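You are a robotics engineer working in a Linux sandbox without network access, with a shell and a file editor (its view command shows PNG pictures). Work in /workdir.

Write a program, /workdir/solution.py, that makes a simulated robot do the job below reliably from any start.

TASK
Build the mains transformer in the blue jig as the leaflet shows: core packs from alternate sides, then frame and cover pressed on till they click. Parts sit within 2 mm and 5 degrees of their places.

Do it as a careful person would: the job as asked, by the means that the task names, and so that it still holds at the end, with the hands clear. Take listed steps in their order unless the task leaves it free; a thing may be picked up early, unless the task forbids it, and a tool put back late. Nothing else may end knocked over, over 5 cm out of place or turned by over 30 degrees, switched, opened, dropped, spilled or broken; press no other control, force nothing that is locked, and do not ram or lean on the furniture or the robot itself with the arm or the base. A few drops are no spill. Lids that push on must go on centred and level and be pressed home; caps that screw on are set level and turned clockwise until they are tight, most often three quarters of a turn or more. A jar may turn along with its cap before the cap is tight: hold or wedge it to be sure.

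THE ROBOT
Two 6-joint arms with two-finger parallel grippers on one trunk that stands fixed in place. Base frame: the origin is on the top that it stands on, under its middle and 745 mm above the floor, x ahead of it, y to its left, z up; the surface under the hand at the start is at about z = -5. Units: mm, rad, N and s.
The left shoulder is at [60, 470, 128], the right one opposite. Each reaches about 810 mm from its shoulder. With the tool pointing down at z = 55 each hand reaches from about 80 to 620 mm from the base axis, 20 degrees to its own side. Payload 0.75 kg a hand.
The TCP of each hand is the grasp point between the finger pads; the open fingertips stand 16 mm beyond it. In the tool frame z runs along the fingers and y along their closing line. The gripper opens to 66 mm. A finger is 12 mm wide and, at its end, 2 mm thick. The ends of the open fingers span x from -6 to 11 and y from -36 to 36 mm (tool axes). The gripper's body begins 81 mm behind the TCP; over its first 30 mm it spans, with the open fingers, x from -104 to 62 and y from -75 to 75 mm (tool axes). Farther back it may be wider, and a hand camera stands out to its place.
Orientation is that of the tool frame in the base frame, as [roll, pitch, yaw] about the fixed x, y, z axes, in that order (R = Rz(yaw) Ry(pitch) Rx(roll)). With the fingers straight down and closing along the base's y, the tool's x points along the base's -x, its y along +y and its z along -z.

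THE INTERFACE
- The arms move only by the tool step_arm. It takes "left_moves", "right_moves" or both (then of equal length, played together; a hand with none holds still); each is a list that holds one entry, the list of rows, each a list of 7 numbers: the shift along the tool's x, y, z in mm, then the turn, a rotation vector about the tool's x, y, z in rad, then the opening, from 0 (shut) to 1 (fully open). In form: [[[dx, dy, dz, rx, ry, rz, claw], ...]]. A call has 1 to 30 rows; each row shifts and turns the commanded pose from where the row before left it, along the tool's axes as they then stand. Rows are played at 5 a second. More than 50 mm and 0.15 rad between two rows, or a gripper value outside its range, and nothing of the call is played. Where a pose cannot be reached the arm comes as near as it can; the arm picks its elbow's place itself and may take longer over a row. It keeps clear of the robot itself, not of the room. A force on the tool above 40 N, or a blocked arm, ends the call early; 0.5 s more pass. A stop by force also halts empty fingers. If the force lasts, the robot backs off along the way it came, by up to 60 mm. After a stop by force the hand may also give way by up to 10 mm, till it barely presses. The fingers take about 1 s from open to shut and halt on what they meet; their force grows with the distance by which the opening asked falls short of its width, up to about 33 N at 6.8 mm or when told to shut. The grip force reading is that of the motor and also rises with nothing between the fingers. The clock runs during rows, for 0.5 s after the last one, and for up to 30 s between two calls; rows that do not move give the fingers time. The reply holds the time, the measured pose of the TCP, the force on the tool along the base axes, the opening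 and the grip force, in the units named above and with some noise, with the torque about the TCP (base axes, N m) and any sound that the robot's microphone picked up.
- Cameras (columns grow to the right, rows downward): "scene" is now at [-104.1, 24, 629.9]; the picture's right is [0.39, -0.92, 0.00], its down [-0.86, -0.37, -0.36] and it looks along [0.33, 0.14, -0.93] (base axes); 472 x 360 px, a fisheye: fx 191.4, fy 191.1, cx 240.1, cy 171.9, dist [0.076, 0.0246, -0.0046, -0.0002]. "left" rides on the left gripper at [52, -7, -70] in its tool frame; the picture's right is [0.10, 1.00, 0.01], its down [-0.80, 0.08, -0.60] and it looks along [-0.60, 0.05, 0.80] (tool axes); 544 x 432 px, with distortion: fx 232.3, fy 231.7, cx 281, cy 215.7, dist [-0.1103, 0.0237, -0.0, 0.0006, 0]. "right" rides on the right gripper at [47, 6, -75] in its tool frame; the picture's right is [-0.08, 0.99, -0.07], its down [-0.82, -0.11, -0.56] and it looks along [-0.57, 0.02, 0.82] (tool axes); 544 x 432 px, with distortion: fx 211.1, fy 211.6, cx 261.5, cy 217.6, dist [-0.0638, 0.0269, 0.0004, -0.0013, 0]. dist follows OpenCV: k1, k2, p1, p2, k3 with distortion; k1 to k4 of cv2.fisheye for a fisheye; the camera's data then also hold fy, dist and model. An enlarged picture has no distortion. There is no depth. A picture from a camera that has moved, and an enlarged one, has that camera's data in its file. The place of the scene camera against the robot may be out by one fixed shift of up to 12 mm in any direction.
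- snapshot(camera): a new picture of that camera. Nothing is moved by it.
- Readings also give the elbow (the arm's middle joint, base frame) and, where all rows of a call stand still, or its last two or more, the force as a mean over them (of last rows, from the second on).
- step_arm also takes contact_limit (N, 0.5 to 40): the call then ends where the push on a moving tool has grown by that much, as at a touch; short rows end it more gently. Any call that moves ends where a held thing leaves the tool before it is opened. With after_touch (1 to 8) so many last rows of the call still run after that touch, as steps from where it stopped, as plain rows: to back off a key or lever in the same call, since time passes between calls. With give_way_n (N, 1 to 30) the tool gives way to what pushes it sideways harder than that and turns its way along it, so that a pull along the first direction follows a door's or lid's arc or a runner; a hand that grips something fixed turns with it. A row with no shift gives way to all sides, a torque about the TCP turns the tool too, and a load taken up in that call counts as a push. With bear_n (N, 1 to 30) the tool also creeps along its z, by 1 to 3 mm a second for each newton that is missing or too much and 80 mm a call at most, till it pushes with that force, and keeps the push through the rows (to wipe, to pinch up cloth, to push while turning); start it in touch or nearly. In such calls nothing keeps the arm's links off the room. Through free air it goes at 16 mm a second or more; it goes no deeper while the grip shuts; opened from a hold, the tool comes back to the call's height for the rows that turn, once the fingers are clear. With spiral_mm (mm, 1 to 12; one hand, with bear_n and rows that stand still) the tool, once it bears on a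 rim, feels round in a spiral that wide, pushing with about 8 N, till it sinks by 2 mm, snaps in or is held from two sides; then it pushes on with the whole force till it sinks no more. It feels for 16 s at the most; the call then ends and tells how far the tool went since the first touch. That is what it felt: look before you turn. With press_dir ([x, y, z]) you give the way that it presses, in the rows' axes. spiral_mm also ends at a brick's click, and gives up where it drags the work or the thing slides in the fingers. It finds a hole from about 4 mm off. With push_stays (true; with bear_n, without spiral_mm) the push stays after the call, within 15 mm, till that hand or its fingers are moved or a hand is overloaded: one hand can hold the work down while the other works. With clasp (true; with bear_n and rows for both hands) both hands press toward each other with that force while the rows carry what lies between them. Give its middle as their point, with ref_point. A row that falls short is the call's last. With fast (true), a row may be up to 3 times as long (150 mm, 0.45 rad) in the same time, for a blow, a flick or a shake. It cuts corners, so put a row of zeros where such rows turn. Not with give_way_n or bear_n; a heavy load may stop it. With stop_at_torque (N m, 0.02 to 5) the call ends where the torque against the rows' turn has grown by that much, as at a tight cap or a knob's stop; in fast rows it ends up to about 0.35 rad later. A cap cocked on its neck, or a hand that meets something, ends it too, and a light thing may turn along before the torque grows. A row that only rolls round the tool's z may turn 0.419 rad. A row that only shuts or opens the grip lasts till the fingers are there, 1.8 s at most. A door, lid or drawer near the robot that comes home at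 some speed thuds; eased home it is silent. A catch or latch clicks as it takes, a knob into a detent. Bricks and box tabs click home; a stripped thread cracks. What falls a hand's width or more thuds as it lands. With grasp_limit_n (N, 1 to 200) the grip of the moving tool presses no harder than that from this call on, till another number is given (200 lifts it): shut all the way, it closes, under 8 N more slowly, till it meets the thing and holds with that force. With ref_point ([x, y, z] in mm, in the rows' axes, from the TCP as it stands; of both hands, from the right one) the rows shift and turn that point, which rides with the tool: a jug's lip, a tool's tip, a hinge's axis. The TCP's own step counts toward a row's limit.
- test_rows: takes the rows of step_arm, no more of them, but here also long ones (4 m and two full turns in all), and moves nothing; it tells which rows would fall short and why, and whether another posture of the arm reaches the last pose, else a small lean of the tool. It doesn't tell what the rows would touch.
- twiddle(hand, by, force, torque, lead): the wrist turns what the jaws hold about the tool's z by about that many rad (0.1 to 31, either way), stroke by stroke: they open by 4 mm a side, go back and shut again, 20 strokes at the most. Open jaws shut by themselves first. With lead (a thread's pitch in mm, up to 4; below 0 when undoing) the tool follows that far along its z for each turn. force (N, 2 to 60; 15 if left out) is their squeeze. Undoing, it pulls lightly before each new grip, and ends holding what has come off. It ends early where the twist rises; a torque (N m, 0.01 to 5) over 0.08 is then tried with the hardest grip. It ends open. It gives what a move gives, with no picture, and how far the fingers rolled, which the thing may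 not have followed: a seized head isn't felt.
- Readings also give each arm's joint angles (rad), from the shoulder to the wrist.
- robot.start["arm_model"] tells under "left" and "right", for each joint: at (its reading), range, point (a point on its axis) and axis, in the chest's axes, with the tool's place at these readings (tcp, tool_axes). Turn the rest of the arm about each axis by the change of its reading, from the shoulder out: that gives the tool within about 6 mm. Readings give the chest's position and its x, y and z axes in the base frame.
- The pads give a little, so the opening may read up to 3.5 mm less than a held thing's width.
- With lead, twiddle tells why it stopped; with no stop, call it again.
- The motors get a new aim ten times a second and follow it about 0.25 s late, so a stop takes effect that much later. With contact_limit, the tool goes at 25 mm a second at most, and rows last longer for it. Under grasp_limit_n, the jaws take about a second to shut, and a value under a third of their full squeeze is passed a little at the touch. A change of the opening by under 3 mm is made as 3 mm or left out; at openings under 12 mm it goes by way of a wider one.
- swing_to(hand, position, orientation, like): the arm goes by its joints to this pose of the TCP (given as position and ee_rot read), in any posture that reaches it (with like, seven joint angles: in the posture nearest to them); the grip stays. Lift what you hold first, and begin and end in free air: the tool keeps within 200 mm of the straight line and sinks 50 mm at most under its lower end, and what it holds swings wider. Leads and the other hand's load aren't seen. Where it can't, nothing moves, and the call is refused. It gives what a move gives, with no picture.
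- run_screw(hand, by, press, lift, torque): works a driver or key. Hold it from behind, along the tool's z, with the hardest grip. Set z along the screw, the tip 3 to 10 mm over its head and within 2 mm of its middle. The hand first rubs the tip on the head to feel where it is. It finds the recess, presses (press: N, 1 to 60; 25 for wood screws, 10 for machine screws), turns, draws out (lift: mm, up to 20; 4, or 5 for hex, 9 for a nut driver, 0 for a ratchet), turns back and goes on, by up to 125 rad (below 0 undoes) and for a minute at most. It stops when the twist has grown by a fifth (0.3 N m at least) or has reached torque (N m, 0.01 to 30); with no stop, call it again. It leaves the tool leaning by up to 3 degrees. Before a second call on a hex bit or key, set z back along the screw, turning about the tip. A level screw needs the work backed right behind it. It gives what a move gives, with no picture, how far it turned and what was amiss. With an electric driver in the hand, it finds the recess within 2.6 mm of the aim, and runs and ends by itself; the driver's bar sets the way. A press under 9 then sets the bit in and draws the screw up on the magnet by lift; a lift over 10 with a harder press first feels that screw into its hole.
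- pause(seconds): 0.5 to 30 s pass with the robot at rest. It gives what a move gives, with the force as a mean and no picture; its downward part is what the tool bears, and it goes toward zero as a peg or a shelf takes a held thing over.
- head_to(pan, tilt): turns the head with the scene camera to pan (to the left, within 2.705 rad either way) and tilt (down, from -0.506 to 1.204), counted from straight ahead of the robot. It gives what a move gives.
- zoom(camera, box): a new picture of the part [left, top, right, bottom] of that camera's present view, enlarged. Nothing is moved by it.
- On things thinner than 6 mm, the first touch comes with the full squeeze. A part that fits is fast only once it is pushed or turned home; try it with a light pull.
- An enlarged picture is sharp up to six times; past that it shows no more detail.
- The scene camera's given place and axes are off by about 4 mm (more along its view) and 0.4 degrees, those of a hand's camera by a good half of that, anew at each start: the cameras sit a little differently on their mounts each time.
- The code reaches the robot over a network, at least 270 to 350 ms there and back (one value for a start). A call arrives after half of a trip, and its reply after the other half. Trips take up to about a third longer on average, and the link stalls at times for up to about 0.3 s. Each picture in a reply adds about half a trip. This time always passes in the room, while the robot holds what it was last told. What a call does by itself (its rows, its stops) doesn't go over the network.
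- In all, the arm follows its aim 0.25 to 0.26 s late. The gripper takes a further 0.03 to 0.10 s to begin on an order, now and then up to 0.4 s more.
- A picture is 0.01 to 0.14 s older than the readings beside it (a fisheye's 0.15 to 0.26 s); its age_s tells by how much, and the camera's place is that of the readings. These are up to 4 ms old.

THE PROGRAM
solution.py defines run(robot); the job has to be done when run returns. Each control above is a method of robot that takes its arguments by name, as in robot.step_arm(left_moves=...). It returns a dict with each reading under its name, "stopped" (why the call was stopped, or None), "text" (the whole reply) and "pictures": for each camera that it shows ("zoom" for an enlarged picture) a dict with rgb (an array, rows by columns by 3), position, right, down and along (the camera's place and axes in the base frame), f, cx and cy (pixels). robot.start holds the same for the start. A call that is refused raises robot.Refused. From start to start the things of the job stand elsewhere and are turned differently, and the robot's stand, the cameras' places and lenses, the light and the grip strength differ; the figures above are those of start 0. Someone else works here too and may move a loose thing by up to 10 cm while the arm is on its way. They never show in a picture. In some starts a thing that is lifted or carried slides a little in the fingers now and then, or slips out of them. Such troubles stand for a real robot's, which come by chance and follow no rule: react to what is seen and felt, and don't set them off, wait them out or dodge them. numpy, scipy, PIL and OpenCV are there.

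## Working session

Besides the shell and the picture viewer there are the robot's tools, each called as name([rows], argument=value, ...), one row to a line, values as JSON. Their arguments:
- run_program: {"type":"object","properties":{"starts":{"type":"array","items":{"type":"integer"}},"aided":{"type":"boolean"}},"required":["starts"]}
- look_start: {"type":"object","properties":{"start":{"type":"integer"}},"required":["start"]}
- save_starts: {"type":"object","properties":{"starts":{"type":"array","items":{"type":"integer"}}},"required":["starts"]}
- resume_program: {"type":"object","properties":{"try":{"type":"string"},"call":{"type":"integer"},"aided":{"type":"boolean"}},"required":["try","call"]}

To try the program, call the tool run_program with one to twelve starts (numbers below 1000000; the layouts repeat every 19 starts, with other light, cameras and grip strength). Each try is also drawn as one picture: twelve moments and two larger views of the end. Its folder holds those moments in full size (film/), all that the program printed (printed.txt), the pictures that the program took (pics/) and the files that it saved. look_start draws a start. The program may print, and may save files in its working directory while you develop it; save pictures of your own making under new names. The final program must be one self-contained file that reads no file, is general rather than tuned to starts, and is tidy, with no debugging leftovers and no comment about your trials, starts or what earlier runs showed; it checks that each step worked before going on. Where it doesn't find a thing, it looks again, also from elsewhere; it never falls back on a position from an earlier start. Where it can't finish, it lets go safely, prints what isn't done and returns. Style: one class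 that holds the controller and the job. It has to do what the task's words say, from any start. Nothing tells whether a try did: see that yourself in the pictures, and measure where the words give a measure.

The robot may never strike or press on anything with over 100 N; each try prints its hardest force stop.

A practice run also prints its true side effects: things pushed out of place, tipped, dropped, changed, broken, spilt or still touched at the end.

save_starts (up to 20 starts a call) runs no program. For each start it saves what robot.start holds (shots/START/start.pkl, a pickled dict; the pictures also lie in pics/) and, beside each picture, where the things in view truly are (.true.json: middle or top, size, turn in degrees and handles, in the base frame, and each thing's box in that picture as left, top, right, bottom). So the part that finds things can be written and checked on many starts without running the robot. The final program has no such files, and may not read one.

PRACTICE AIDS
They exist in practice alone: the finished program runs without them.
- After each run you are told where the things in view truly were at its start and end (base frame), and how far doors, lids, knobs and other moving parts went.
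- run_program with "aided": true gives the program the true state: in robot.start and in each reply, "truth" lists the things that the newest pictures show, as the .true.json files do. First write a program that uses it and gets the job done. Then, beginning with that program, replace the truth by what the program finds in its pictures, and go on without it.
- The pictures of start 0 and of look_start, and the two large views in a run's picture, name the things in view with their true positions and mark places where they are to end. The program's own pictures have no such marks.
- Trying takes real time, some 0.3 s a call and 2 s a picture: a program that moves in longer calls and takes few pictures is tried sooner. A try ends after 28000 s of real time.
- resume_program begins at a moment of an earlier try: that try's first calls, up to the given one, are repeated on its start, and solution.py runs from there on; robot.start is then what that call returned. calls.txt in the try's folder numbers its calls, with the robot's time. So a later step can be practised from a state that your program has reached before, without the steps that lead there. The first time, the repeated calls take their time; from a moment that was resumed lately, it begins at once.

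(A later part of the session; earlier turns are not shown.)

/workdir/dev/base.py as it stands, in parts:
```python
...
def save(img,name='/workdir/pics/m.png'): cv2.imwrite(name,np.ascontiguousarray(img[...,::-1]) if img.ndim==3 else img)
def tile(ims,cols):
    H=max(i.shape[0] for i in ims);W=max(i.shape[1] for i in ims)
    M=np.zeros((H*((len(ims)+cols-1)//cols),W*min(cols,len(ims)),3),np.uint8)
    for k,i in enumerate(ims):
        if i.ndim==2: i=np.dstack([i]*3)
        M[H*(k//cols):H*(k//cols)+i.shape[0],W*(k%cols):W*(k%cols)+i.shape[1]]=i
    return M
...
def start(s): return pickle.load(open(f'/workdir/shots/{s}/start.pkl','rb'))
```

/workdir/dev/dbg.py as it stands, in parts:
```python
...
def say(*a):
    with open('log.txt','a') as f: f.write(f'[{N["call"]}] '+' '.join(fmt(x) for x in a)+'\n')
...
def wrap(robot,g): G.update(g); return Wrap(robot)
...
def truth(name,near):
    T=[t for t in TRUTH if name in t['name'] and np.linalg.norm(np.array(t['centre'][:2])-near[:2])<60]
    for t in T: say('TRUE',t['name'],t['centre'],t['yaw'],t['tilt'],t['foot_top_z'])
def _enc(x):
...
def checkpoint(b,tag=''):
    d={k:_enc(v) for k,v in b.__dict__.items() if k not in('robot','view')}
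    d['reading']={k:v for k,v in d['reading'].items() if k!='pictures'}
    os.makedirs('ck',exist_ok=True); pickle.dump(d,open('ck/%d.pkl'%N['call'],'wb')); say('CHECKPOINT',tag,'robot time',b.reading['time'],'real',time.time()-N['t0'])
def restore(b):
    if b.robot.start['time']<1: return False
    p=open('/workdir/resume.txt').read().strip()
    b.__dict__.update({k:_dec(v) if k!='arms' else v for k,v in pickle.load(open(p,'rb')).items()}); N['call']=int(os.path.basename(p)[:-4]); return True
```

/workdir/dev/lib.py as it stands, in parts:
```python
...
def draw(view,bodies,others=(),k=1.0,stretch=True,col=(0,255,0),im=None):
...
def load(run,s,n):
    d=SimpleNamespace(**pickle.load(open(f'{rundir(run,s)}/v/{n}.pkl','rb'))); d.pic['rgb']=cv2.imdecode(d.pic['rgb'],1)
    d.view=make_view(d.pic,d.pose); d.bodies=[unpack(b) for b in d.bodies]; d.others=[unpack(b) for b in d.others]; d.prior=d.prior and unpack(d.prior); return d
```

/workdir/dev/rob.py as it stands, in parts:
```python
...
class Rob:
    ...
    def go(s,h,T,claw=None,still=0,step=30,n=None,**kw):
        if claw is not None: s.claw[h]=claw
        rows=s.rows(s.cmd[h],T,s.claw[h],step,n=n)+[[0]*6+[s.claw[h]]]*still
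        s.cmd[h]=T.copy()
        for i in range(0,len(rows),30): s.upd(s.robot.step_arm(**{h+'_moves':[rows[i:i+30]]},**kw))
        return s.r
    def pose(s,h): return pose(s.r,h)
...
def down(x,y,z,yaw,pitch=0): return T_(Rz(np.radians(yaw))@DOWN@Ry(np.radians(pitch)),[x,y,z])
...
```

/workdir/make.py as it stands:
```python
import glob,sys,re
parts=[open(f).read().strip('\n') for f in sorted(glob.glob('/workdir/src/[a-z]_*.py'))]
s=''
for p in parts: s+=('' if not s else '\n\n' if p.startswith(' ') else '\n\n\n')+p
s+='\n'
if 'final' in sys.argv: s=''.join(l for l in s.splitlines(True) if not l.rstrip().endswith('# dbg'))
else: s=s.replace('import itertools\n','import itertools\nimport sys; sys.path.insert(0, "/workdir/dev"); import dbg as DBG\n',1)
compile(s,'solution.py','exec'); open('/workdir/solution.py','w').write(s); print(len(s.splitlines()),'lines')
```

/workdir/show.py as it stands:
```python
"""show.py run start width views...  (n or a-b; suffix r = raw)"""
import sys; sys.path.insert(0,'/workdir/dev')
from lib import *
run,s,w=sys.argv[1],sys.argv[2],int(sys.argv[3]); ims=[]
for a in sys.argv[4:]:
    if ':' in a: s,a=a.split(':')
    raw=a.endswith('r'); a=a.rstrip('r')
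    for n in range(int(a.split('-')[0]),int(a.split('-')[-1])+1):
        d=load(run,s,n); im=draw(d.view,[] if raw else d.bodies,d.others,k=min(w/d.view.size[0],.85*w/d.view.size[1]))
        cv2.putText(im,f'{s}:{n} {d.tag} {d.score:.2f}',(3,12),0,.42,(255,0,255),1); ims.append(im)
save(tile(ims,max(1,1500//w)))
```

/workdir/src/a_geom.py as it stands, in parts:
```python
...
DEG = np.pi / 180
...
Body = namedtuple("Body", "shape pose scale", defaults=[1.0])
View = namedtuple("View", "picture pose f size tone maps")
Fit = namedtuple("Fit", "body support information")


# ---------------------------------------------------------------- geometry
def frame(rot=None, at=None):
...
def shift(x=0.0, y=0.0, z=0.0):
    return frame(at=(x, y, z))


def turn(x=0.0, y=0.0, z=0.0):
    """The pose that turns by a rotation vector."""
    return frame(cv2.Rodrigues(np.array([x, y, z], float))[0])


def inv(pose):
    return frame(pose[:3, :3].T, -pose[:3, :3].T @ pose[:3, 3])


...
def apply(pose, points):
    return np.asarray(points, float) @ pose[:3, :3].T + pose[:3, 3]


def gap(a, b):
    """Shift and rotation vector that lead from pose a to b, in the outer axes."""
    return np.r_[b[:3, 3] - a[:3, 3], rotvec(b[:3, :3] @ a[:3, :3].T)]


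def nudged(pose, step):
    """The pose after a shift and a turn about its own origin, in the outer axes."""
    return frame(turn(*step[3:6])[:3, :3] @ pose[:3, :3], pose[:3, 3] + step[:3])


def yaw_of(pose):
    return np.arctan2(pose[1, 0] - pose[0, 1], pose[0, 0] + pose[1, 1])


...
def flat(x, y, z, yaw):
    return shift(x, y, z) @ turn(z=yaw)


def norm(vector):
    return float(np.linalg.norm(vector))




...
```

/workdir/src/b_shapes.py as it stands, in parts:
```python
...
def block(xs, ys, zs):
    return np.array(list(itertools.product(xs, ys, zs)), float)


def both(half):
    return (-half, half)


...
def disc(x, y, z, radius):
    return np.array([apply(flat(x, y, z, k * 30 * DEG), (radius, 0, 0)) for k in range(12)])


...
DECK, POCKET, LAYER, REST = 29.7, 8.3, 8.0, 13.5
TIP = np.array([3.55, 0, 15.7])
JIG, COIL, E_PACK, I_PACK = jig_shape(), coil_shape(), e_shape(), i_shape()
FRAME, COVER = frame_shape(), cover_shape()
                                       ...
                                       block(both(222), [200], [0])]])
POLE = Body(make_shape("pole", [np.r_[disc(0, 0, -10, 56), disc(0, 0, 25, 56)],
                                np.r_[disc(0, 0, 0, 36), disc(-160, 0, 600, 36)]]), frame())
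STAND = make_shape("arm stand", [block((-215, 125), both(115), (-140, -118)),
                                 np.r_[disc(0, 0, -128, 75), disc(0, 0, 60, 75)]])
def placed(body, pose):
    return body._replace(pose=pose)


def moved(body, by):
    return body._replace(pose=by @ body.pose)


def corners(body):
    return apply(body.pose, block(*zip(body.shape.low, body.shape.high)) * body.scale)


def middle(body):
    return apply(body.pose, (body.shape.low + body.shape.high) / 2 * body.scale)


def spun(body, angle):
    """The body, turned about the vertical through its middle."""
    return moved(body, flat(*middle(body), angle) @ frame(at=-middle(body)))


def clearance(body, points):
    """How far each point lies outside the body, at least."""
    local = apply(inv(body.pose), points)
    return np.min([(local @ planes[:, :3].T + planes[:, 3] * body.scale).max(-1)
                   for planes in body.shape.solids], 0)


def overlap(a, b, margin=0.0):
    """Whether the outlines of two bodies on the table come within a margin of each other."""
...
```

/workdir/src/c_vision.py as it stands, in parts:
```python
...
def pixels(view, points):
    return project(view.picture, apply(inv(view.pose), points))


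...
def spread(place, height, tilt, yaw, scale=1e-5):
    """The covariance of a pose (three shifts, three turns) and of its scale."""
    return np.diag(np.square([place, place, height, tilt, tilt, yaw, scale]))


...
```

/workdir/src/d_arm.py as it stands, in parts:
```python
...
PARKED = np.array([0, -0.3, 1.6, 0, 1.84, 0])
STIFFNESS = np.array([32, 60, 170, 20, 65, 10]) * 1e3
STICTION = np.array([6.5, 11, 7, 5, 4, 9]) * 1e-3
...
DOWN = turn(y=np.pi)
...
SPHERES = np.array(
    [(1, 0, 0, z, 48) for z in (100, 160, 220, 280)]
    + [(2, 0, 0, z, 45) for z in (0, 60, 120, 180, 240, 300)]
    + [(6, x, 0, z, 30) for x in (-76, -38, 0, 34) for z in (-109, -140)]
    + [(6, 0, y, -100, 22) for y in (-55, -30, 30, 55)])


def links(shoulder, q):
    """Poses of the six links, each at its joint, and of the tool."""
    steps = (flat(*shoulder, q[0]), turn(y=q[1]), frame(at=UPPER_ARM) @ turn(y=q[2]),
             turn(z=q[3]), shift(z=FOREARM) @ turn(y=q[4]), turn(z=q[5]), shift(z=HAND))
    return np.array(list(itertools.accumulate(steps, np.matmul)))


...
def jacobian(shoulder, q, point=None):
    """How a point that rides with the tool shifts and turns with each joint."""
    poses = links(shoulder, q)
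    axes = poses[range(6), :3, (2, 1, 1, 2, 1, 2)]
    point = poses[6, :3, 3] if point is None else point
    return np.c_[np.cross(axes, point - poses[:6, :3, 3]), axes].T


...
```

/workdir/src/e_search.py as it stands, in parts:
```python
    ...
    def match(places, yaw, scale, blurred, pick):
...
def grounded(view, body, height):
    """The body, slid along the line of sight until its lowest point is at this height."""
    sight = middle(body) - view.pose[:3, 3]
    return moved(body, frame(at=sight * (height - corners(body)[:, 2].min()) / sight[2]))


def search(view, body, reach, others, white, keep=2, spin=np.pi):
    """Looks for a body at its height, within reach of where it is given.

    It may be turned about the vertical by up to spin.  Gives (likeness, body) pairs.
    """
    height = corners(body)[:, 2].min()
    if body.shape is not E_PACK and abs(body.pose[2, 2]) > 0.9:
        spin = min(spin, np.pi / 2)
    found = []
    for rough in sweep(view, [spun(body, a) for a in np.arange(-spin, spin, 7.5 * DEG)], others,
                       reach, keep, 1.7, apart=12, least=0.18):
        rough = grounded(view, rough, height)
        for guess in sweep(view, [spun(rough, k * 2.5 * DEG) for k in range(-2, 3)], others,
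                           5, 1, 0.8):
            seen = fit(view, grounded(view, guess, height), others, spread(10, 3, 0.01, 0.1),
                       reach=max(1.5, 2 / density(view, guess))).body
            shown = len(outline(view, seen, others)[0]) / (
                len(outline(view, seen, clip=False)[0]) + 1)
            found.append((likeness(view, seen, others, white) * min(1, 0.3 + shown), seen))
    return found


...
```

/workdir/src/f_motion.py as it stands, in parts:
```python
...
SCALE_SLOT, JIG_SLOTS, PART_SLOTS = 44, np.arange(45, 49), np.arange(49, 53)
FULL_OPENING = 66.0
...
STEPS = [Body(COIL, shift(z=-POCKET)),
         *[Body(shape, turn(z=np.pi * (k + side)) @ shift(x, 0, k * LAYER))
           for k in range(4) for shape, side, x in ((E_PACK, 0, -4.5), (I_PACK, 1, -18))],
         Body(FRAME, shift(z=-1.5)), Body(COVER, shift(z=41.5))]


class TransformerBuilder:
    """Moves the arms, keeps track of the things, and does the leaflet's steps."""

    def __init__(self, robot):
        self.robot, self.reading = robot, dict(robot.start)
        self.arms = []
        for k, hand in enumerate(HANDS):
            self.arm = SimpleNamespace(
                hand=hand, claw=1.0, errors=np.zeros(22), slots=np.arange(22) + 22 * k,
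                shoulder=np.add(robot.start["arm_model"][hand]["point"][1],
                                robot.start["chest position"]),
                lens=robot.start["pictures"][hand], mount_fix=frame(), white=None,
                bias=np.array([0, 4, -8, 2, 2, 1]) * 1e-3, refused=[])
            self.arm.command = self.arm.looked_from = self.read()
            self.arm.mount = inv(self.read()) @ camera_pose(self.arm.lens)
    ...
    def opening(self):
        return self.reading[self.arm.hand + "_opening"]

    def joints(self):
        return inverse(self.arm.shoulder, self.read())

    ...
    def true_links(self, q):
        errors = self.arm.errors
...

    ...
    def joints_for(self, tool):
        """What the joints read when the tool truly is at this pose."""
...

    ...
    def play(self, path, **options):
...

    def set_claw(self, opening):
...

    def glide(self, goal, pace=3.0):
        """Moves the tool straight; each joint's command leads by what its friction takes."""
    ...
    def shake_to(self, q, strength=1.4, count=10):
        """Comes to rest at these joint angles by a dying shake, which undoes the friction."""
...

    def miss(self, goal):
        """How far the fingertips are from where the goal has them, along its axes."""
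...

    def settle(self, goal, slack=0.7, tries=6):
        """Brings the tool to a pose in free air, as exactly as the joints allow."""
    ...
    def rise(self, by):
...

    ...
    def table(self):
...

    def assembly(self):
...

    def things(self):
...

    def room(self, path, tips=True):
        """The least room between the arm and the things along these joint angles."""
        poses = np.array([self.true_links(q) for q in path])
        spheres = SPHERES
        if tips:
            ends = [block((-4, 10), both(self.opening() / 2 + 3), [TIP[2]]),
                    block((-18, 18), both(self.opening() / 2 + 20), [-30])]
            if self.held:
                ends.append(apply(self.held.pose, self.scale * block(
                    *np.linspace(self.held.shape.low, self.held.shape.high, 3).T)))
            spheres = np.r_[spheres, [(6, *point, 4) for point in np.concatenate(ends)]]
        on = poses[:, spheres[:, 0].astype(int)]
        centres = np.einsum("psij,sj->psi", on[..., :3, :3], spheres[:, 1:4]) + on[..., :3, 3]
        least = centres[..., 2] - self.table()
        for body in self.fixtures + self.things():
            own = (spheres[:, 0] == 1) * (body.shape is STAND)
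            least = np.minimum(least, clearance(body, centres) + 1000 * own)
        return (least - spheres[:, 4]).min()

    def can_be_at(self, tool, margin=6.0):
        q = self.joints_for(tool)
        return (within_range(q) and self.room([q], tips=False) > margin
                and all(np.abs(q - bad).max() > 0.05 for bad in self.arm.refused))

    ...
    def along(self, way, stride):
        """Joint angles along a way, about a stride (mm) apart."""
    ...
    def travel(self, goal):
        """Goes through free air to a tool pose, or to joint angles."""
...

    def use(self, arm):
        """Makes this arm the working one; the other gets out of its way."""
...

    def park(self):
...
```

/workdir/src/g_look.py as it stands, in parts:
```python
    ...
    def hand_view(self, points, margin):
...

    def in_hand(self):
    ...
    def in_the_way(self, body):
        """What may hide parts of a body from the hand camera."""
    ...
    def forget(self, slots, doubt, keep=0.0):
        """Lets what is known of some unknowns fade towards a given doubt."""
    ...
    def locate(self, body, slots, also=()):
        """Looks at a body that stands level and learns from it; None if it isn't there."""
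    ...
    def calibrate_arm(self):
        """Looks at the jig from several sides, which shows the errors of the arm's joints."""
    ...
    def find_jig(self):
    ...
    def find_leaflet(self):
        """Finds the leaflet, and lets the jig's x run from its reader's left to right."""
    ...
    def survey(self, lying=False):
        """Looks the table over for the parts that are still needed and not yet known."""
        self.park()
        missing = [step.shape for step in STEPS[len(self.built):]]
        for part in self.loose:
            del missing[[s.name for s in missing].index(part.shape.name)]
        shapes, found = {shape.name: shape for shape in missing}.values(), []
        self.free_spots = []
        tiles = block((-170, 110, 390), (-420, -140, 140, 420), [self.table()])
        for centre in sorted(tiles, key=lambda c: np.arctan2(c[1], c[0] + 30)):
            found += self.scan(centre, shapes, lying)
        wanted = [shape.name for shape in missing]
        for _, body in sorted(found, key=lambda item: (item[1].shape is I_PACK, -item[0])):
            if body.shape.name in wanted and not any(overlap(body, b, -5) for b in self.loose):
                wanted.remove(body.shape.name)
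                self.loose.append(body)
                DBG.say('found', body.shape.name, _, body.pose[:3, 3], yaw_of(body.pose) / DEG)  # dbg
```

```bash
cd /workdir; grep -v "scan" runs/019_start0/log.txt; grep -v "scan\|found\|cal " runs/019_start6/log.txt;  grep -v "scan\|found\|cal " runs/019_start13/log.txt; python show.py 19 0 370 2-11
```

```text
[5] V1 scene jig 0.900 
[7] leaflet 0.774 [-118.     54.     -5.49] 39.333
[9] V2 fingers 0.919 [ 0.04  1.03  5.62  0.13 -0.11 -0.19]
[11] V3 match jig 0.866 [  1.68 -23.46  -1.03  -1.25   0.25   1.07]
[11] cal left [ -3.94 -13.07   9.46   3.92  24.54   9.25   0.6   -0.45  -0.    -0.19] 1.009 [104.21 -27.01  22.17] 45.394
[13] V4 match jig 0.929 [-2.89  2.58  3.23  0.03 -0.38  0.27]
[13] cal left [-0.25 -9.35  5.43 -0.75 24.21 16.08 -0.8  -0.25  0.07 -0.31] 0.997 [103.48 -25.6   25.24] 45.370
[16] V5 match jig 0.893 [ 0.07  0.06 -0.01 -0.48 -0.12 -0.03]
[16] cal left [ 0.79 -7.96  3.63 -1.02 27.12 18.02 -1.41 -0.19 -0.41 -0.54] 0.997 [103.88 -25.03  24.76] 45.289
[19] V6 match jig 0.913 [ 0.07  0.1   0.23 -0.07  0.02  0.02]
[19] cal left [ 1.08 -8.06  2.31 -0.88 28.48 18.85 -1.36 -0.59 -0.75 -0.32] 0.996 [104.04 -24.86  25.28] 45.264
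[23] V7 fingers 0.914 [-0.21 -0.39  0.54 -0.21  0.05  0.03]
[25] V8 match jig 0.880 [10.81  5.47 -4.67  0.21 -1.97  0.98]
[25] cal right [-10.79 -11.62   4.41  25.94  22.18  13.03   0.52  -0.2    0.16  -0.11] 0.996 [104.71 -24.77  24.95] 45.342
[27] V9 match jig 0.845 [ 3.14  0.21  1.87 -0.08 -0.35 -0.08]
[27] cal right [ -8.89 -12.76   6.49  28.97  19.17  15.2   -1.62   0.87  -1.27   0.15] 0.994 [105.04 -24.02  25.34] 45.258
[30] V10 match jig 0.922 [-0.23  0.23  0.32  0.21  0.1  -0.12]
[30] cal right [ -8.1  -11.02   4.48  28.31  21.3   16.12  -1.77   1.79  -1.98   1.13] 0.994 [104.84 -23.93  25.38] 45.219
[33] V11 match jig 0.896 [ 0.12 -0.05 -0.28  0.02  0.08  0.01]
[33] cal right [ -8.67 -10.88   5.27  28.05  20.95  14.99  -1.84   2.52  -1.71   0.9 ] 0.994 [105.18 -23.87  25.04] 45.254
[60] found E pack 1.119 [-67.01 -79.68   7.79] -104.373
[60] found E pack 1.036 [ -10.69 -171.89    7.  ] 28.415
[60] found cover 0.948 [239.28 411.03  -0.67] 55.701
[60] found E pack 0.915 [-137.43 -129.47   12.83] 27.737
[60] found frame 0.915 [ 122.47 -186.41    1.91] 32.436
[60] found E pack 0.788 [ -90.7  -216.96   -0.27] 28.755
[60] found coil 0.757 [339.82 240.13  -3.77] -21.702
[60] found I pack 1.053 [237.28  68.12  14.1 ] -28.210
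[60] found I pack 0.960 [197.76 113.18   9.08] -58.351
[60] found I pack 0.948 [305.96 118.19  10.62] -55.967
[60] found I pack 0.887 [282.23 160.08   9.56] -84.078
[7] V1 scene jig 0.845 
[11] leaflet 0.766 [366.   196.    -4.94] -126.000
[13] V2 fingers 0.943 [-0.21 -1.95  1.24  0.09 -0.03 -0.2 ]
[15] V3 match jig 0.912 [-12.79  -7.9    1.58  -1.34   3.25   4.69]
[17] V4 match jig 0.909 [-4.1   1.56  1.54 -0.23  0.09 -0.03]
[20] V5 match jig 0.917 [-0.73 -1.22  0.67  0.12  0.12 -0.11]
[23] V6 match jig 0.904 [ 0.6  -1.81  0.63 -0.13  0.01 -0.09]
[26] V7 fingers 0.874 [-1.01  0.58 -0.01 -0.07  0.23  0.27]
[28] V8 match jig 0.940 [-5.37 -8.62 -3.92 -1.01 -0.65  1.86]
[30] V9 match jig 0.934 [ 0.63 -1.07 -1.88 -0.14  0.21 -0.04]
[32] V10 match jig 0.927 [ 0.1   0.16  0.23 -0.01 -0.03  0.  ]
[7] V1 scene jig 0.903 
[9] leaflet 0.769 [-14.   112.    -5.03] 40.000
[11] V2 fingers 0.993 [ 1.61 -0.72  1.83  0.05 -0.26  0.24]
[13] V3 match jig 0.920 [  9.9    1.93 -10.21  -0.68  -1.33  -1.18]
[15] V4 match jig 0.950 [-2.92  2.68  1.59  0.57 -0.49 -0.05]
[18] V5 match jig 0.920 [-0.47  1.6   0.84 -0.02 -0.17  0.08]
[20] V6 match jig 0.946 [0.   0.47 0.13 0.2  0.3  0.08]
```

View /workdir/pics/m.png

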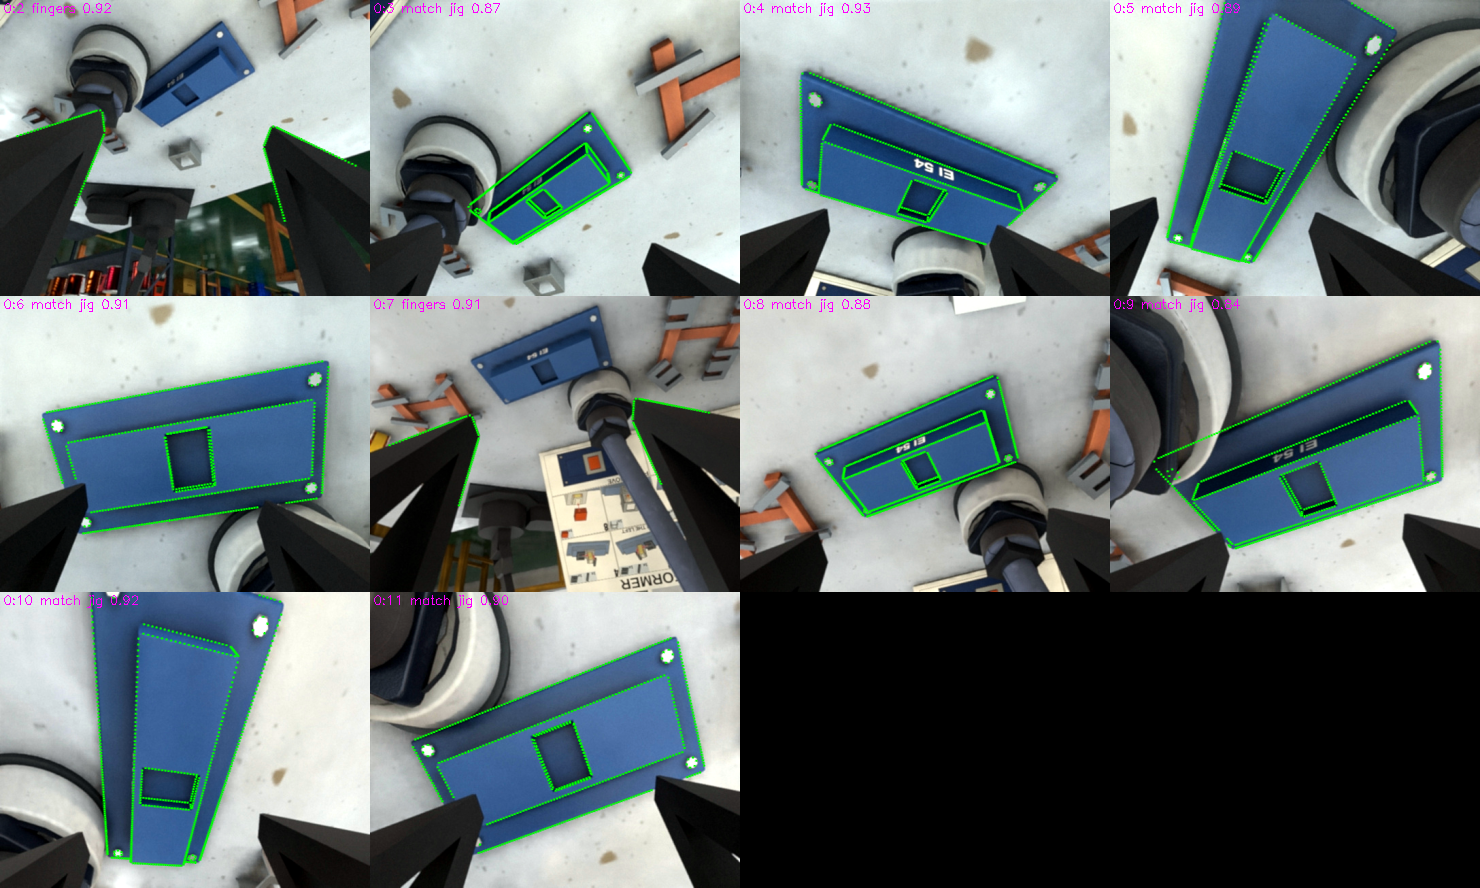

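```bash
cd /workdir/dev && cat > t.py <<'E'
from lib import *
ims=[]
for s,n in ((0,7),(0,3),(0,8),(0,2),(13,2),(6,7)):
    d=load(19,s,n); k=.9; im=draw(d.view,[],k=k)
    for x,z,r,c in ((0,0,54,(0,255,0)),(0,35,54,(0,255,0)),(0,60,42,(255,0,0)),(0,100,27,(255,255,0)),(-25,200,24,(0,255,255)),(-58,300,24,(0,255,255))):
        P=pixels(d.view,np.array([[x+r*np.cos(a),r*np.sin(a),z] for a in np.arange(0,6.3,.15)]))
        for u in P*k: 
            if np.abs(u).max()<5000: cv2.circle(im,tuple(u.astype(int)),1,c,-1)
    ims.append(im)
save(tile(ims,3))
E
python t.py
```

```text
(no output)
```

View /workdir/pics/m.png

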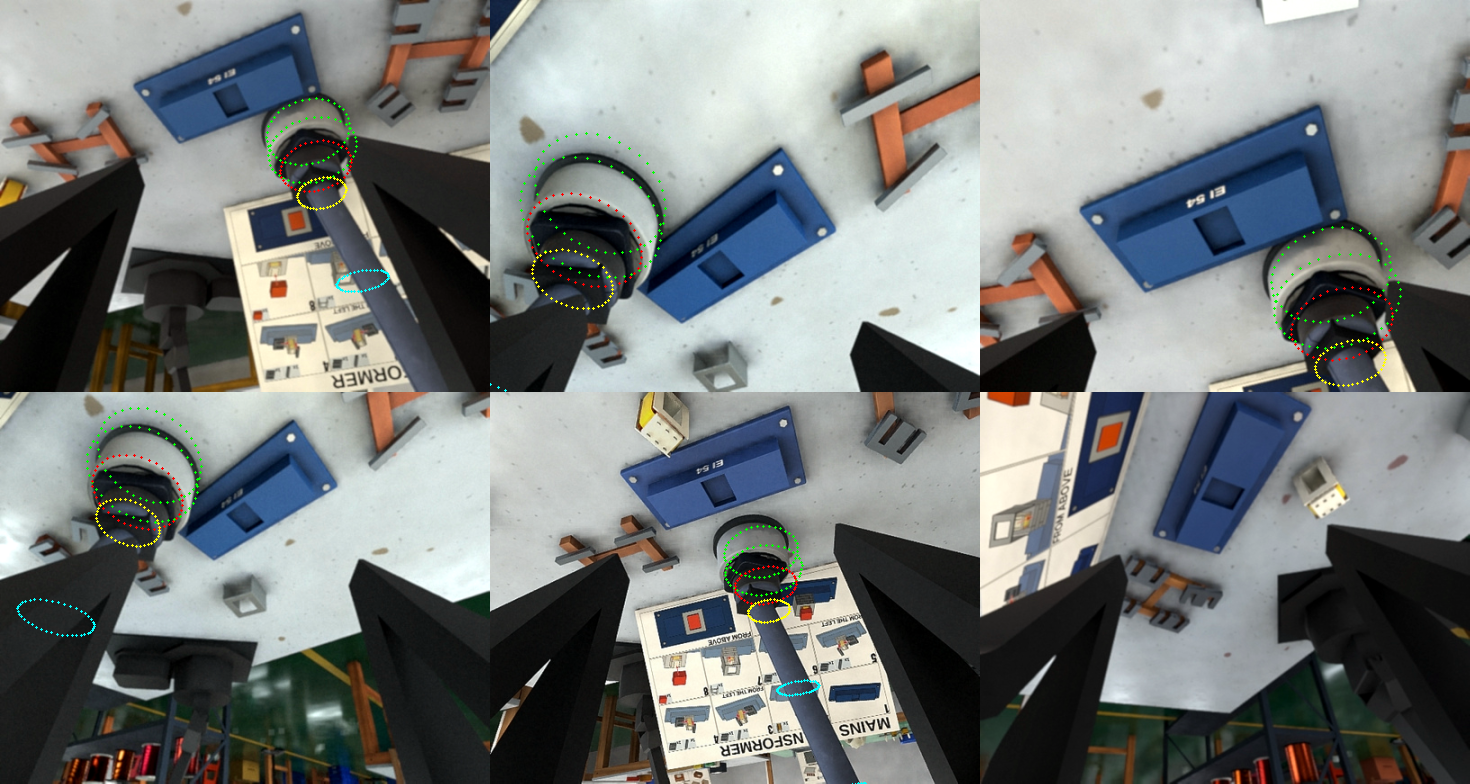

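```bash
cd /workdir && cat > solution.py <<'E'
import sys; sys.path.insert(0,'/workdir/dev')
from rob import *
import re
def run(robot):
    b=Rob(robot); h='left'; out=[]
    b.go('right',down(300,-400,250,0))
    b.go(h,down(200,200,200,-60),still=1)
    for z in (25,65,150):
      for az in (0,45,90,135):
        line=f'z{z} az{az}:'
        for rel in (0,45,90,135,180,-90):
            u=np.array([np.cos(np.radians(az)),np.sin(np.radians(az))]); yaw=az+180+rel
            if abs((yaw+100+180)%360-180)>150: line+='   -  '; continue
            A=down(*(u*180),z,yaw); M=down(*(u*180),z,-100); B=down(*(u*30),z,yaw); V=down(0,230,200,-100) if az>60 else down(200,200,200,-100)
            rows=b.rows(b.cmd[h],V,1,n=1)+b.rows(V,M,1,n=1)+b.rows(M,A,1,n=1)+b.rows(A,B,1,n=25)
            t=robot.test_rows(left_moves=[rows])['text']; m=re.search(r'\(row (\d+): (.*?); short by ([\d.]+) mm and ([\d.]+)',t)
            line+=(f' {180-6*(int(m[1])-3):4}{m[2][-4:]}' if m else ' free'); out.append(t)
        print(line)
    print(out[0]);print(out[5])
E
```

```text
(no output)
```

run_program(starts=[0], aided=true)

```text
start 0: the program ran to its end; ended at 25 s after 65 calls; force stops 0; side effects: none; picture: runs/020_start0/film.png
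truly, at the start (base frame, mm): mains coil middle [338.0, 232.0, 23.0], turned 157.0 degrees; e-shaped core pack middle [-100.0, -210.0, 13.0], turned 28.0 degrees; straight core pack middle [241.0, 66.0, 13.0], turned 152.0 degrees; e-shaped core pack middle [-21.0, -169.0, 13.0], turned 28.0 degrees; straight core pack middle [306.0, 115.0, 13.0], turned 123.0 degrees; e-shaped core pack middle [-143.0, -128.0, 13.0], turned 28.0 degrees; straight core pack middle [200.0, 116.0, 13.0], turned 123.0 degrees; e-shaped core pack middle [-75.0, -79.0, 13.0], turned -104.0 degrees; straight core pack middle [282.0, 155.0, 13.0], turned -83.0 degrees; clamp frame middle [124.0, -189.0, 13.0], turned 32.0 degrees; terminal cover middle [243.0, 409.0, 3.0], turned 55.0 degrees; short pack rest middle [253.0, 115.0, 2.0], turned 33.0 degrees
truly, at the end (base frame, mm): mains coil middle [338.0, 232.0, 23.0], turned 157.0 degrees; e-shaped core pack middle [-100.0, -210.0, 13.0], turned 28.0 degrees; straight core pack middle [241.0, 66.0, 13.0], turned 152.0 degrees; e-shaped core pack middle [-21.0, -169.0, 13.0], turned 28.0 degrees; straight core pack middle [306.0, 115.0, 13.0], turned 123.0 degrees; e-shaped core pack middle [-143.0, -128.0, 13.0], turned 28.0 degrees; straight core pack middle [200.0, 116.0, 13.0], turned 123.0 degrees; e-shaped core pack middle [-75.0, -79.0, 13.0], turned -104.0 degrees; straight core pack middle [282.0, 155.0, 13.0], turned -83.0 degrees; clamp frame middle [124.0, -189.0, 13.0], turned 32.0 degrees; terminal cover middle [243.0, 409.0, 3.0], turned 55.0 degrees; short pack rest middle [253.0, 115.0, 2.0], turned 33.0 degrees; leaflet middle [-189.0, 127.0, 134.0], turned 40.0 degrees
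z25 az0:  114body   84body   96body   84body   72body   -  
z25 az45:  114body   90body   96body   84body   78body   96body
z25 az90:  126body   90body  102body   84body   -    102body
z25 az135:  144body   96body  102body   -     84body  102body
z65 az0:   96body   66body   78body   60body   60body   -  
z65 az45:  108body   66body   78body   60body   60body   78body
z65 az90:  126body   78body   90body   72body   -     90body
z65 az135:  150body   96body  108body   -     90body  108body
z150 az0:   72body free   42body free   30body   -  
z150 az45:   72body   48body   54body   30body free   54body
z150 az90:   42body   78body   72body   60body   -     72body
z150 az135:  150body  120body  114body   -     78body  120body
left hand would fall short: row 14, 15, 16, 17, 18, 19, 20, 21, 22, 23, 24, 25, 26, 27, 28 (row 14: the arm would meet the robot's body; short by 3.0 mm and 0.0 rad; no clear posture reaches the last pose from here)
left hand would fall short: row 14, 15, 16, 17, 18, 19, 20, 21, 22, 23, 24, 25, 26, 27, 28 (row 14: the arm would meet the robot's body; short by 8.0 mm and 0.0 rad; no clear posture reaches the last pose from here)
```

```bash
cd /workdir && cat > ed.py <<'E'
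import glob
def rep(a,b,count=1):
    hits=[f for f in glob.glob('/workdir/src/*.py') if a in open(f).read()]
    assert len(hits)==1,(len(hits),a)
    s=open(hits[0]).read(); assert count==0 or s.count(a)==count,(s.count(a),a)
    open(hits[0],'w').write(s.replace(a,b))
def redef(name,text):
    """replace a whole def (function or method) by name"""
    import re
    hits=[(f,m) for f in glob.glob('/workdir/src/*.py') for m in re.finditer(r'^( {0,4})def %s\('%name,open(f).read(),re.M)]
    assert len(hits)==1,(len(hits),name)
    f,m=hits[0]; s=open(f).read(); n=len(m[1])
    e=re.search(r'\n\n+ {0,%d}\S'%n,s[m.end():]); end=m.end()+e.start() if e else len(s.rstrip('\n'))
    t=text.strip('\n')
    open(f,'w').write(s[:m.start()]+t+s[end:] if t else s[:m.start()].rstrip('\n')+s[end:])
E
python - <<'E'
from ed import *
rep('''[np.r_[disc(0, 0, -10, 56), disc(0, 0, 25, 56)],
                                np.r_[disc(0, 0, 0, 36), disc(-160, 0, 600, 36)]]), frame())''','''[np.r_[disc(0, 0, -10, 56), disc(0, 0, 38, 54), disc(0, 0, 100, 31)],
                                np.r_[disc(0, 0, 100, 24), disc(-160, 0, 600, 28)]]), frame())''')
redef('room','''
    def room(self, path, tips=True):
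        """The least room that the arm has along these joint angles.

        The robot keeps its arm off the pole by the readings, so these count there, too.
        """
        spheres = SPHERES
        if tips:
            ends = [block((-4, 10), both(self.opening() / 2 + 3), [TIP[2]])]
            if self.held:
                ends.append(apply(self.held.pose, self.scale * block(
                    *np.linspace(self.held.shape.low, self.held.shape.high, 3).T)))
            spheres = np.r_[spheres, [(6, *point, 4) for point in np.concatenate(ends)]]
        poses = np.array([(self.true_links(q), links(self.arm.shoulder, q)) for q in path])
        on = poses[:, :, spheres[:, 0].astype(int)].swapaxes(0, 1)
        true, read = np.einsum("kpsij,sj->kpsi", on[..., :3, :3], spheres[:, 1:4]) + on[..., :3, 3]
        least = np.minimum(true[..., 2] - self.table(), clearance(POLE, read) + 3)
        for body in self.fixtures + self.things():
            own = (spheres[:, 0] == 1) * (body.shape is STAND)
            least = np.minimum(least, clearance(body, true) + 1000 * own)
        return (least - spheres[:, 4]).min()
''')
rep('''    + [(6, 0, y, -100, 22) for y in (-55, -30, 30, 55)])''','''    + [(6, 0, y, -100, 22) for y in (-55, -30, 30, 55)]
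    + [(6, 0, side * y, z, 17) for side in both(1) for y, z in ((42, -30), (50, -60))])''')
rep('''min(1, 0.3 + shown), seen))''','''min(1, 0.3 + shown),
                          grounded(view, seen, height)))''')
rep('''self.loose.append(body)
''','''self.loose.append(levelled(body))
''')
rep('''def clearance(''','''def up_of(body):
    """The axis of the body, with its sign, that points most nearly upward."""
    row = body.pose[2, :3]
    return np.sign(row) * (np.abs(row) == np.abs(row).max())


def levelled(body):
    """The body, turned about its middle until it lies level on its nearest face."""
    axis = np.cross(body.pose[:3, :3] @ up_of(body), (0, 0, 1))
    by = turn(*axis / np.sinc(np.arcsin(norm(axis)) / np.pi))
    return moved(body, frame(at=middle(body)) @ by @ frame(at=-middle(body)))


def clearance(''')
rep('''Fit = namedtuple("Fit", "body support information")
''','''Fit = namedtuple("Fit", "body support information")
Plan = namedtuple("Plan", "cost arm index part grip rest")
''')
E
cat > src/h_job.py <<'E'
    # ---- choosing a grasp

    def grips(self, shape):
        """Costs and tool poses, in the part's frame, of the ways to hold an upright part."""
        closing, spots = GRIPS[shape.name]
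        for (yaw, dear), (x, z, off), pitch in itertools.product(closing, spots, PITCHES):
            raised = 3 * abs(pitch) * shape.name.endswith("pack")
            yield dear + off + 3 * pitch ** 2 + abs(pitch), (
                flat(x * self.scale, 0, z * self.scale + raised, yaw * DEG) @ DOWN @ turn(y=pitch)
                @ frame(at=-TIP))

    def width(self, shape, grip):
        return np.abs(grip[:3, 1]).round() @ WIDTHS[shape.name] * self.scale

    def finger_room(self, tool, width, bodies):
        """The room that the fingers have about a thing of this width."""
        outer = min(FULL_OPENING, width + 12) / 2
        points = np.concatenate([
            block(np.linspace(-2 - 0.35 * up, 9 + 0.2 * up, 3),
                  np.outer(both(1), (width / 2 + 1, outer + 2 + 0.4 * up)).ravel(), [TIP[2] - up])
            for up in (0, 5, 15, 30, 50)])
        return min(clearance(body, apply(tool, points)).min() for body in bodies)

    def site(self, step):
        """A part's place on the jig; the later parts follow the coil as it sits."""
        place = frame(step.pose[:3, :3], step.pose[:3, 3] * self.scale)
        if step.shape is COIL:
            return place
        coil = self.built[0].pose
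        return flat(*coil[:2, 3], 0, yaw_of(coil)) @ place

    def can_put(self, step, grip):
        place = self.jig.pose @ self.site(step)
        entry = place @ frame(at=np.multiply(ENTRY[step.shape.name], self.scale))
        return all(self.can_be_at(pose @ grip) for pose in (place, entry, shift(z=20) @ entry))

    def pick_cost(self, part, grip, others):
        pick = part.pose @ grip
        if not (self.can_be_at(pick) and self.can_be_at(shift(z=HOVER) @ pick)):
            return np.inf
        room = self.finger_room(pick, self.width(part.shape, grip), others)
        q = self.joints_for(pick)
        return (0.4 * max(0, 5 - room) + 3 * (room < 0) + 2 * max(0, abs(q[5]) - 2.6)
                + max(0, 1.0 - q[2]) + 0.04 * max(0, 20 - self.room([q], tips=False)))

    def plans(self, step, parts):
        """The ways to take one of these loose parts straight to its place."""
        working, plans = self.arm, []
        for self.arm in self.arms:
            for cost, grip in self.grips(step.shape):
                if not self.can_put(step, grip):
                    continue
                q = self.joints_for(self.jig.pose @ self.site(step) @ grip)
                cost += max(0, 1.1 - q[2]) + 2 * max(0, abs(q[5]) - 2.6) + 0.2 * (
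                    self.arm is not working)
                for index, part in parts:
                    others = [self.jig, POLE, *self.loose[:index], *self.loose[index + 1:]]
                    for twin in [part] + [spun(part, np.pi)] * (part.shape is not E_PACK):
                        plans.append(Plan(cost + self.pick_cost(twin, grip, others), self.arm,
                                          index, twin, grip, None))
        self.arm = working
        return sorted((plan for plan in plans if plan.cost < np.inf), key=lambda plan: plan.cost)

    # ---- taking a part

    def inspect(self, index):
        """Measures a loose part and its neighbours from above; False if it isn't there."""
        self.forget(PART_SLOTS, (7, 7, 2.5, 0.04))
        near = [k for k, b in enumerate(self.loose)
                if k != index and overlap(b, self.loose[index], 25)]
        part = self.locate(self.loose[index], PART_SLOTS, [self.loose[k] for k in near])
        if part is None:
            return False
        self.loose[index] = part
        for k in near:
            other = self.loose[k]._replace(scale=self.scale)
            found = self.match(self.view, other, self.in_the_way(other), spread(7, 2.5, 0.005, 0.04))
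            if found.support > 0.5:
                self.loose[k] = levelled(found.body)
        return True

    def grasp(self, plan):
        """Takes a part that has just been measured from above, and lifts it."""
        part, grip = plan.part, plan.grip
        width = self.width(part.shape, grip)
        clear = corners(part)[:, 2].max() + 6 - apply(part.pose @ grip, TIP)[2]
        self.set_claw(width + 20)
        self.glide(shift(z=clear + 3) @ part.pose @ grip, 6.0)
        part = self.locate(part, PART_SLOTS)
        if part is None:
            raise RuntimeError(f"the {plan.part.shape.name} has moved")
        self.loose[plan.index] = part
        self.set_claw(width + 12)
        self.settle(shift(z=clear) @ part.pose @ grip, 1.2)
        self.glide(part.pose @ grip, 2.0)
        for _ in range(5):
            if (np.abs(self.miss(part.pose @ grip)) < (0.9, 1.2, 0.7)).all():
                break
            self.shake_to(self.joints_for(part.pose @ grip), 1.1, 8)
        DBG.say('grasp miss', self.miss(part.pose @ grip))  # dbg
        relative = inv(self.tool()) @ part.pose
        self.set_claw(0)
        DBG.say('closed', self.opening(), width, self.reading[self.arm.hand + '_grip_force'], self.miss(part.pose @ grip))  # dbg
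        if abs(self.opening() + 1 - width) > 4:
            raise RuntimeError(f"the fingers did not close on the {part.shape.name}")
        del self.loose[plan.index]
        self.held = placed(part, nudged(inv(grip), gap(inv(grip), relative) * (1, 0, 1, 0, 1, 0)))
        self.rise(18)
        self.check_held()

    def check_held(self, view=None):
        """Measures how the part sits in the fingers."""
        self.held = self.held._replace(scale=self.scale)
        part, tool = self.in_hand(), self.tool()
        if self.opening() < self.width(part.shape, inv(self.held.pose)) - 5:
            raise RuntimeError(f"the {part.shape.name} slipped out of the fingers")
        axes = np.eye(7)
        axes[:6, :6] = np.kron(np.eye(2), tool[:3, :3])
        doubt = axes @ np.diag(np.square([1.5, 0.5, 1.5, 0.01, 0.03, 0.01, 1e-5])) @ axes.T
        found = self.match(view or self.hand_view(corners(part), 10), part, self.in_the_way(part),
                           doubt, tool[:3, 1])
        if found.support < 0.4:
            raise RuntimeError(f"the {part.shape.name} was not seen in the fingers")
        self.held = moved(found.body, inv(tool))

    def fetch(self, step):
        for _ in range(4):
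            plans = self.plans(step, [item for item in enumerate(self.loose)
                                      if item[1].shape is step.shape])
            if not plans:
                raise RuntimeError(f"no hand can take the {step.shape.name}")
            plan = plans[0]
            DBG.say('plan', plan.cost, plan.arm.hand, plan.part.pose[:3, 3], plan.grip[:3, 0], len(plans))  # dbg
            self.use(plan.arm)
            self.set_claw(FULL_OPENING)
            self.travel(shift(z=HOVER) @ plan.part.pose @ plan.grip)
            if not self.inspect(plan.index):
                del self.loose[plan.index]
                self.survey()
                continue
            plans = self.plans(step, [(plan.index, self.loose[plan.index])])
            for plan in plans:
                if (plan.arm is self.arm and plan.cost < plans[0].cost + 0.2
                        and norm(gap(self.tool(), plan.part.pose @ plan.grip)[3:]) < 0.5):
                    return self.grasp(plan)
        raise RuntimeError(f"the {step.shape.name} could not be taken")

    # ---- putting a part in its place

    def aim(self, place):
        """The tool pose that brings the held part to a place on the jig."""
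        return self.jig.pose @ place @ inv(self.held.pose)

    def off(self, place):
        """How far the held part is from a place on the jig, along the place's axes."""
        return gap(frame(), inv(self.jig.pose @ place) @ self.in_hand().pose)

    def watch(self):
        """Measures the jig and the held part from where the hand is."""
        if self.locate(self.jig, JIG_SLOTS) is None:
            raise RuntimeError("the jig was not seen")
        if self.held:
            self.check_held()

    def measure(self, k, view=None, doubt=spread(1.0, 0.5, 0.01, 0.03)):
        """Measures where a part sits on the jig; gives how far that is from its place."""
        part = self.assembly()[k]
        found = self.match(view or self.hand_view(corners(part), 10), part, self.in_the_way(part),
                           doubt)
        if found.support < 0.4:
            return np.full(6, np.inf)
        self.built[k] = moved(found.body, inv(self.jig.pose))
        place = frame(STEPS[k].pose[:3, :3], STEPS[k].pose[:3, 3] * self.scale)
        return gap(frame(), inv(place) @ self.built[k].pose)

    def push(self, goal, force, shake=0.8, count=8):
        """Holds the tool towards a pose while it presses down with a force (N)."""
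        q = self.joints_for(goal)
        lean = jacobian(self.arm.shoulder, q, apply(goal, TIP))[2] * -force / STIFFNESS
        self.play([q + lean + STICTION * shake * (1 - k / count) * (-1) ** k
                   for k in range(count + 1)])

    def let_go(self):
        part = moved(self.in_hand(), inv(self.jig.pose))
        self.set_claw(self.opening() + 14)
        self.held = None
        self.built.append(part)
        self.rise(22)

    def put(self, step):
        place = self.site(step)
        entry = place @ frame(at=np.multiply(ENTRY[step.shape.name], self.scale))
        self.travel(self.aim(entry @ shift(-10 * (step.shape is E_PACK), 0, 14)))
        self.watch()
        self.settle(self.aim(entry), 1.0, 2)
        self.watch()
        for _ in range(6):
            DBG.say('entry', self.off(entry) * DBG.U)  # dbg
            if (np.abs(self.off(entry)[:3]) < (0.5 + (step.shape is E_PACK), 0.5, 1.0)).all():
                break
            self.shake_to(self.joints_for(self.aim(entry)))
        if step.shape is E_PACK:
            for x in (-24, -12, 0):
                self.glide(self.aim(place @ shift(x, 0, 0.6)), 1.5)
                DBG.say('slide', self.off(place) * DBG.U, self.reading[self.arm.hand + '_force'])  # dbg
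        else:
            self.glide(self.aim(place), 1.5)
        DBG.say('down', self.off(place) * DBG.U, self.reading[self.arm.hand + '_force'])  # dbg
        for force in (1.5,) + (5, 10, 18, 27, 10, 1) * (step.shape.name in ("frame", "cover")):
            self.push(self.aim(place), force)
            DBG.say('pushed', force, self.off(place) * DBG.U, self.reading[self.arm.hand + '_force'])  # dbg
        self.watch()
        DBG.say('seen', self.off(place) * DBG.U)  # dbg
        self.let_go()
        self.watch()
        DBG.say('RESULT', len(self.built) - 1, step.shape.name, self.measure(len(self.built) - 1) * DBG.U)  # dbg
        DBG.truth('', self.jig.pose[:3, 3])  # dbg

    def prepare(self):
        for self.arm in self.arms:
            q = self.joints()
            self.play(self.along([q, np.r_[q[0], PARKED[1:5], q[5]], PARKED], 27))
        self.find_jig()
        self.find_leaflet()
        rough = self.jig.pose[:3, 3]
        for arm in self.arms:
            self.use(arm)
            self.calibrate_arm()
        self.scene_fix = shift(*(self.jig.pose[:2, 3] - rough[:2]))
        self.fixtures[-1] = moved(self.fixtures[-1], frame(at=self.jig.pose[:3, 3] - rough))
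        self.survey()

    def build(self):
        if DBG.restore(self): self.prepare = lambda: None  # dbg
        self.prepare()
        for step in STEPS[len(self.built):]:
            DBG.checkpoint(self, step.shape.name)  # dbg
            self.fetch(step)
            DBG.checkpoint(self, 'held')  # dbg
            self.put(step)
        self.park()


def run(robot):
    robot = DBG.wrap(robot, globals())  # dbg
    TransformerBuilder(robot).build()
E
python - <<'E'
from ed import *
rep('''Body(COVER, shift(z=41.5))]
''','''Body(COVER, shift(z=41.5))]

# From where each part goes home, in its own frame.
ENTRY = {"coil": (0, 0, POCKET + 3), "E pack": (-30, 0, 2.5), "I pack": (-1, 0, LAYER + 3),
         "frame": (0, 0, 37), "cover": (0, 0, 10)}

# How the fingers take each upright part: (yaw, cost) of the hand, and (x, z, cost) of their tips.
GRIPS = {"coil": ([(90, 0), (-90, 0), (0, 0.5), (180, 0.5)], [(0, 41, 0)]),
         "E pack": ([(0, 0), (180, 2)], [(-1.5, 2, 0), (-10, 2, 0.5), (7, 2, 0.5)]),
         "I pack": ([(0, 0), (180, 2)], [(-2.5, 2, 0)]),
         "frame": ([(90, 0), (-90, 0)], [(0, 26, 0)]),
         "cover": ([(0, 0), (180, 0), (90, 0), (-90, 0)], [(0, 5, 0)])}
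WIDTHS = {"coil": (26.2, 33.4, 56), "E pack": (36, 54, 8), "I pack": (9, 54, 8),
          "frame": (50, 54, 35.3), "cover": (29.3, 33.3, 15.1)}
PITCHES = (0, -0.2, 0.2, -0.38, 0.38)
HOVER = 60
''')
s=open('dev/dbg.py').read()
s=s.replace("G={};","U=np.array([1,1,1,57.3,57.3,57.3]); G={};").replace('''    for t in T: say('TRUE',t['name'],t['centre'],t['yaw'],t['tilt'],t['foot_top_z'])''','''    say('TRUE',' | '.join(f"{t['name'][:2]} {t['centre'][0]:.0f},{t['centre'][1]:.0f},{t['centre'][2]:.0f} y{t['yaw']:.0f} t{t['tilt']}" for t in T))''')
open('dev/dbg.py','w').write(s)
E
python make.py
```

```text
1492 lines
```

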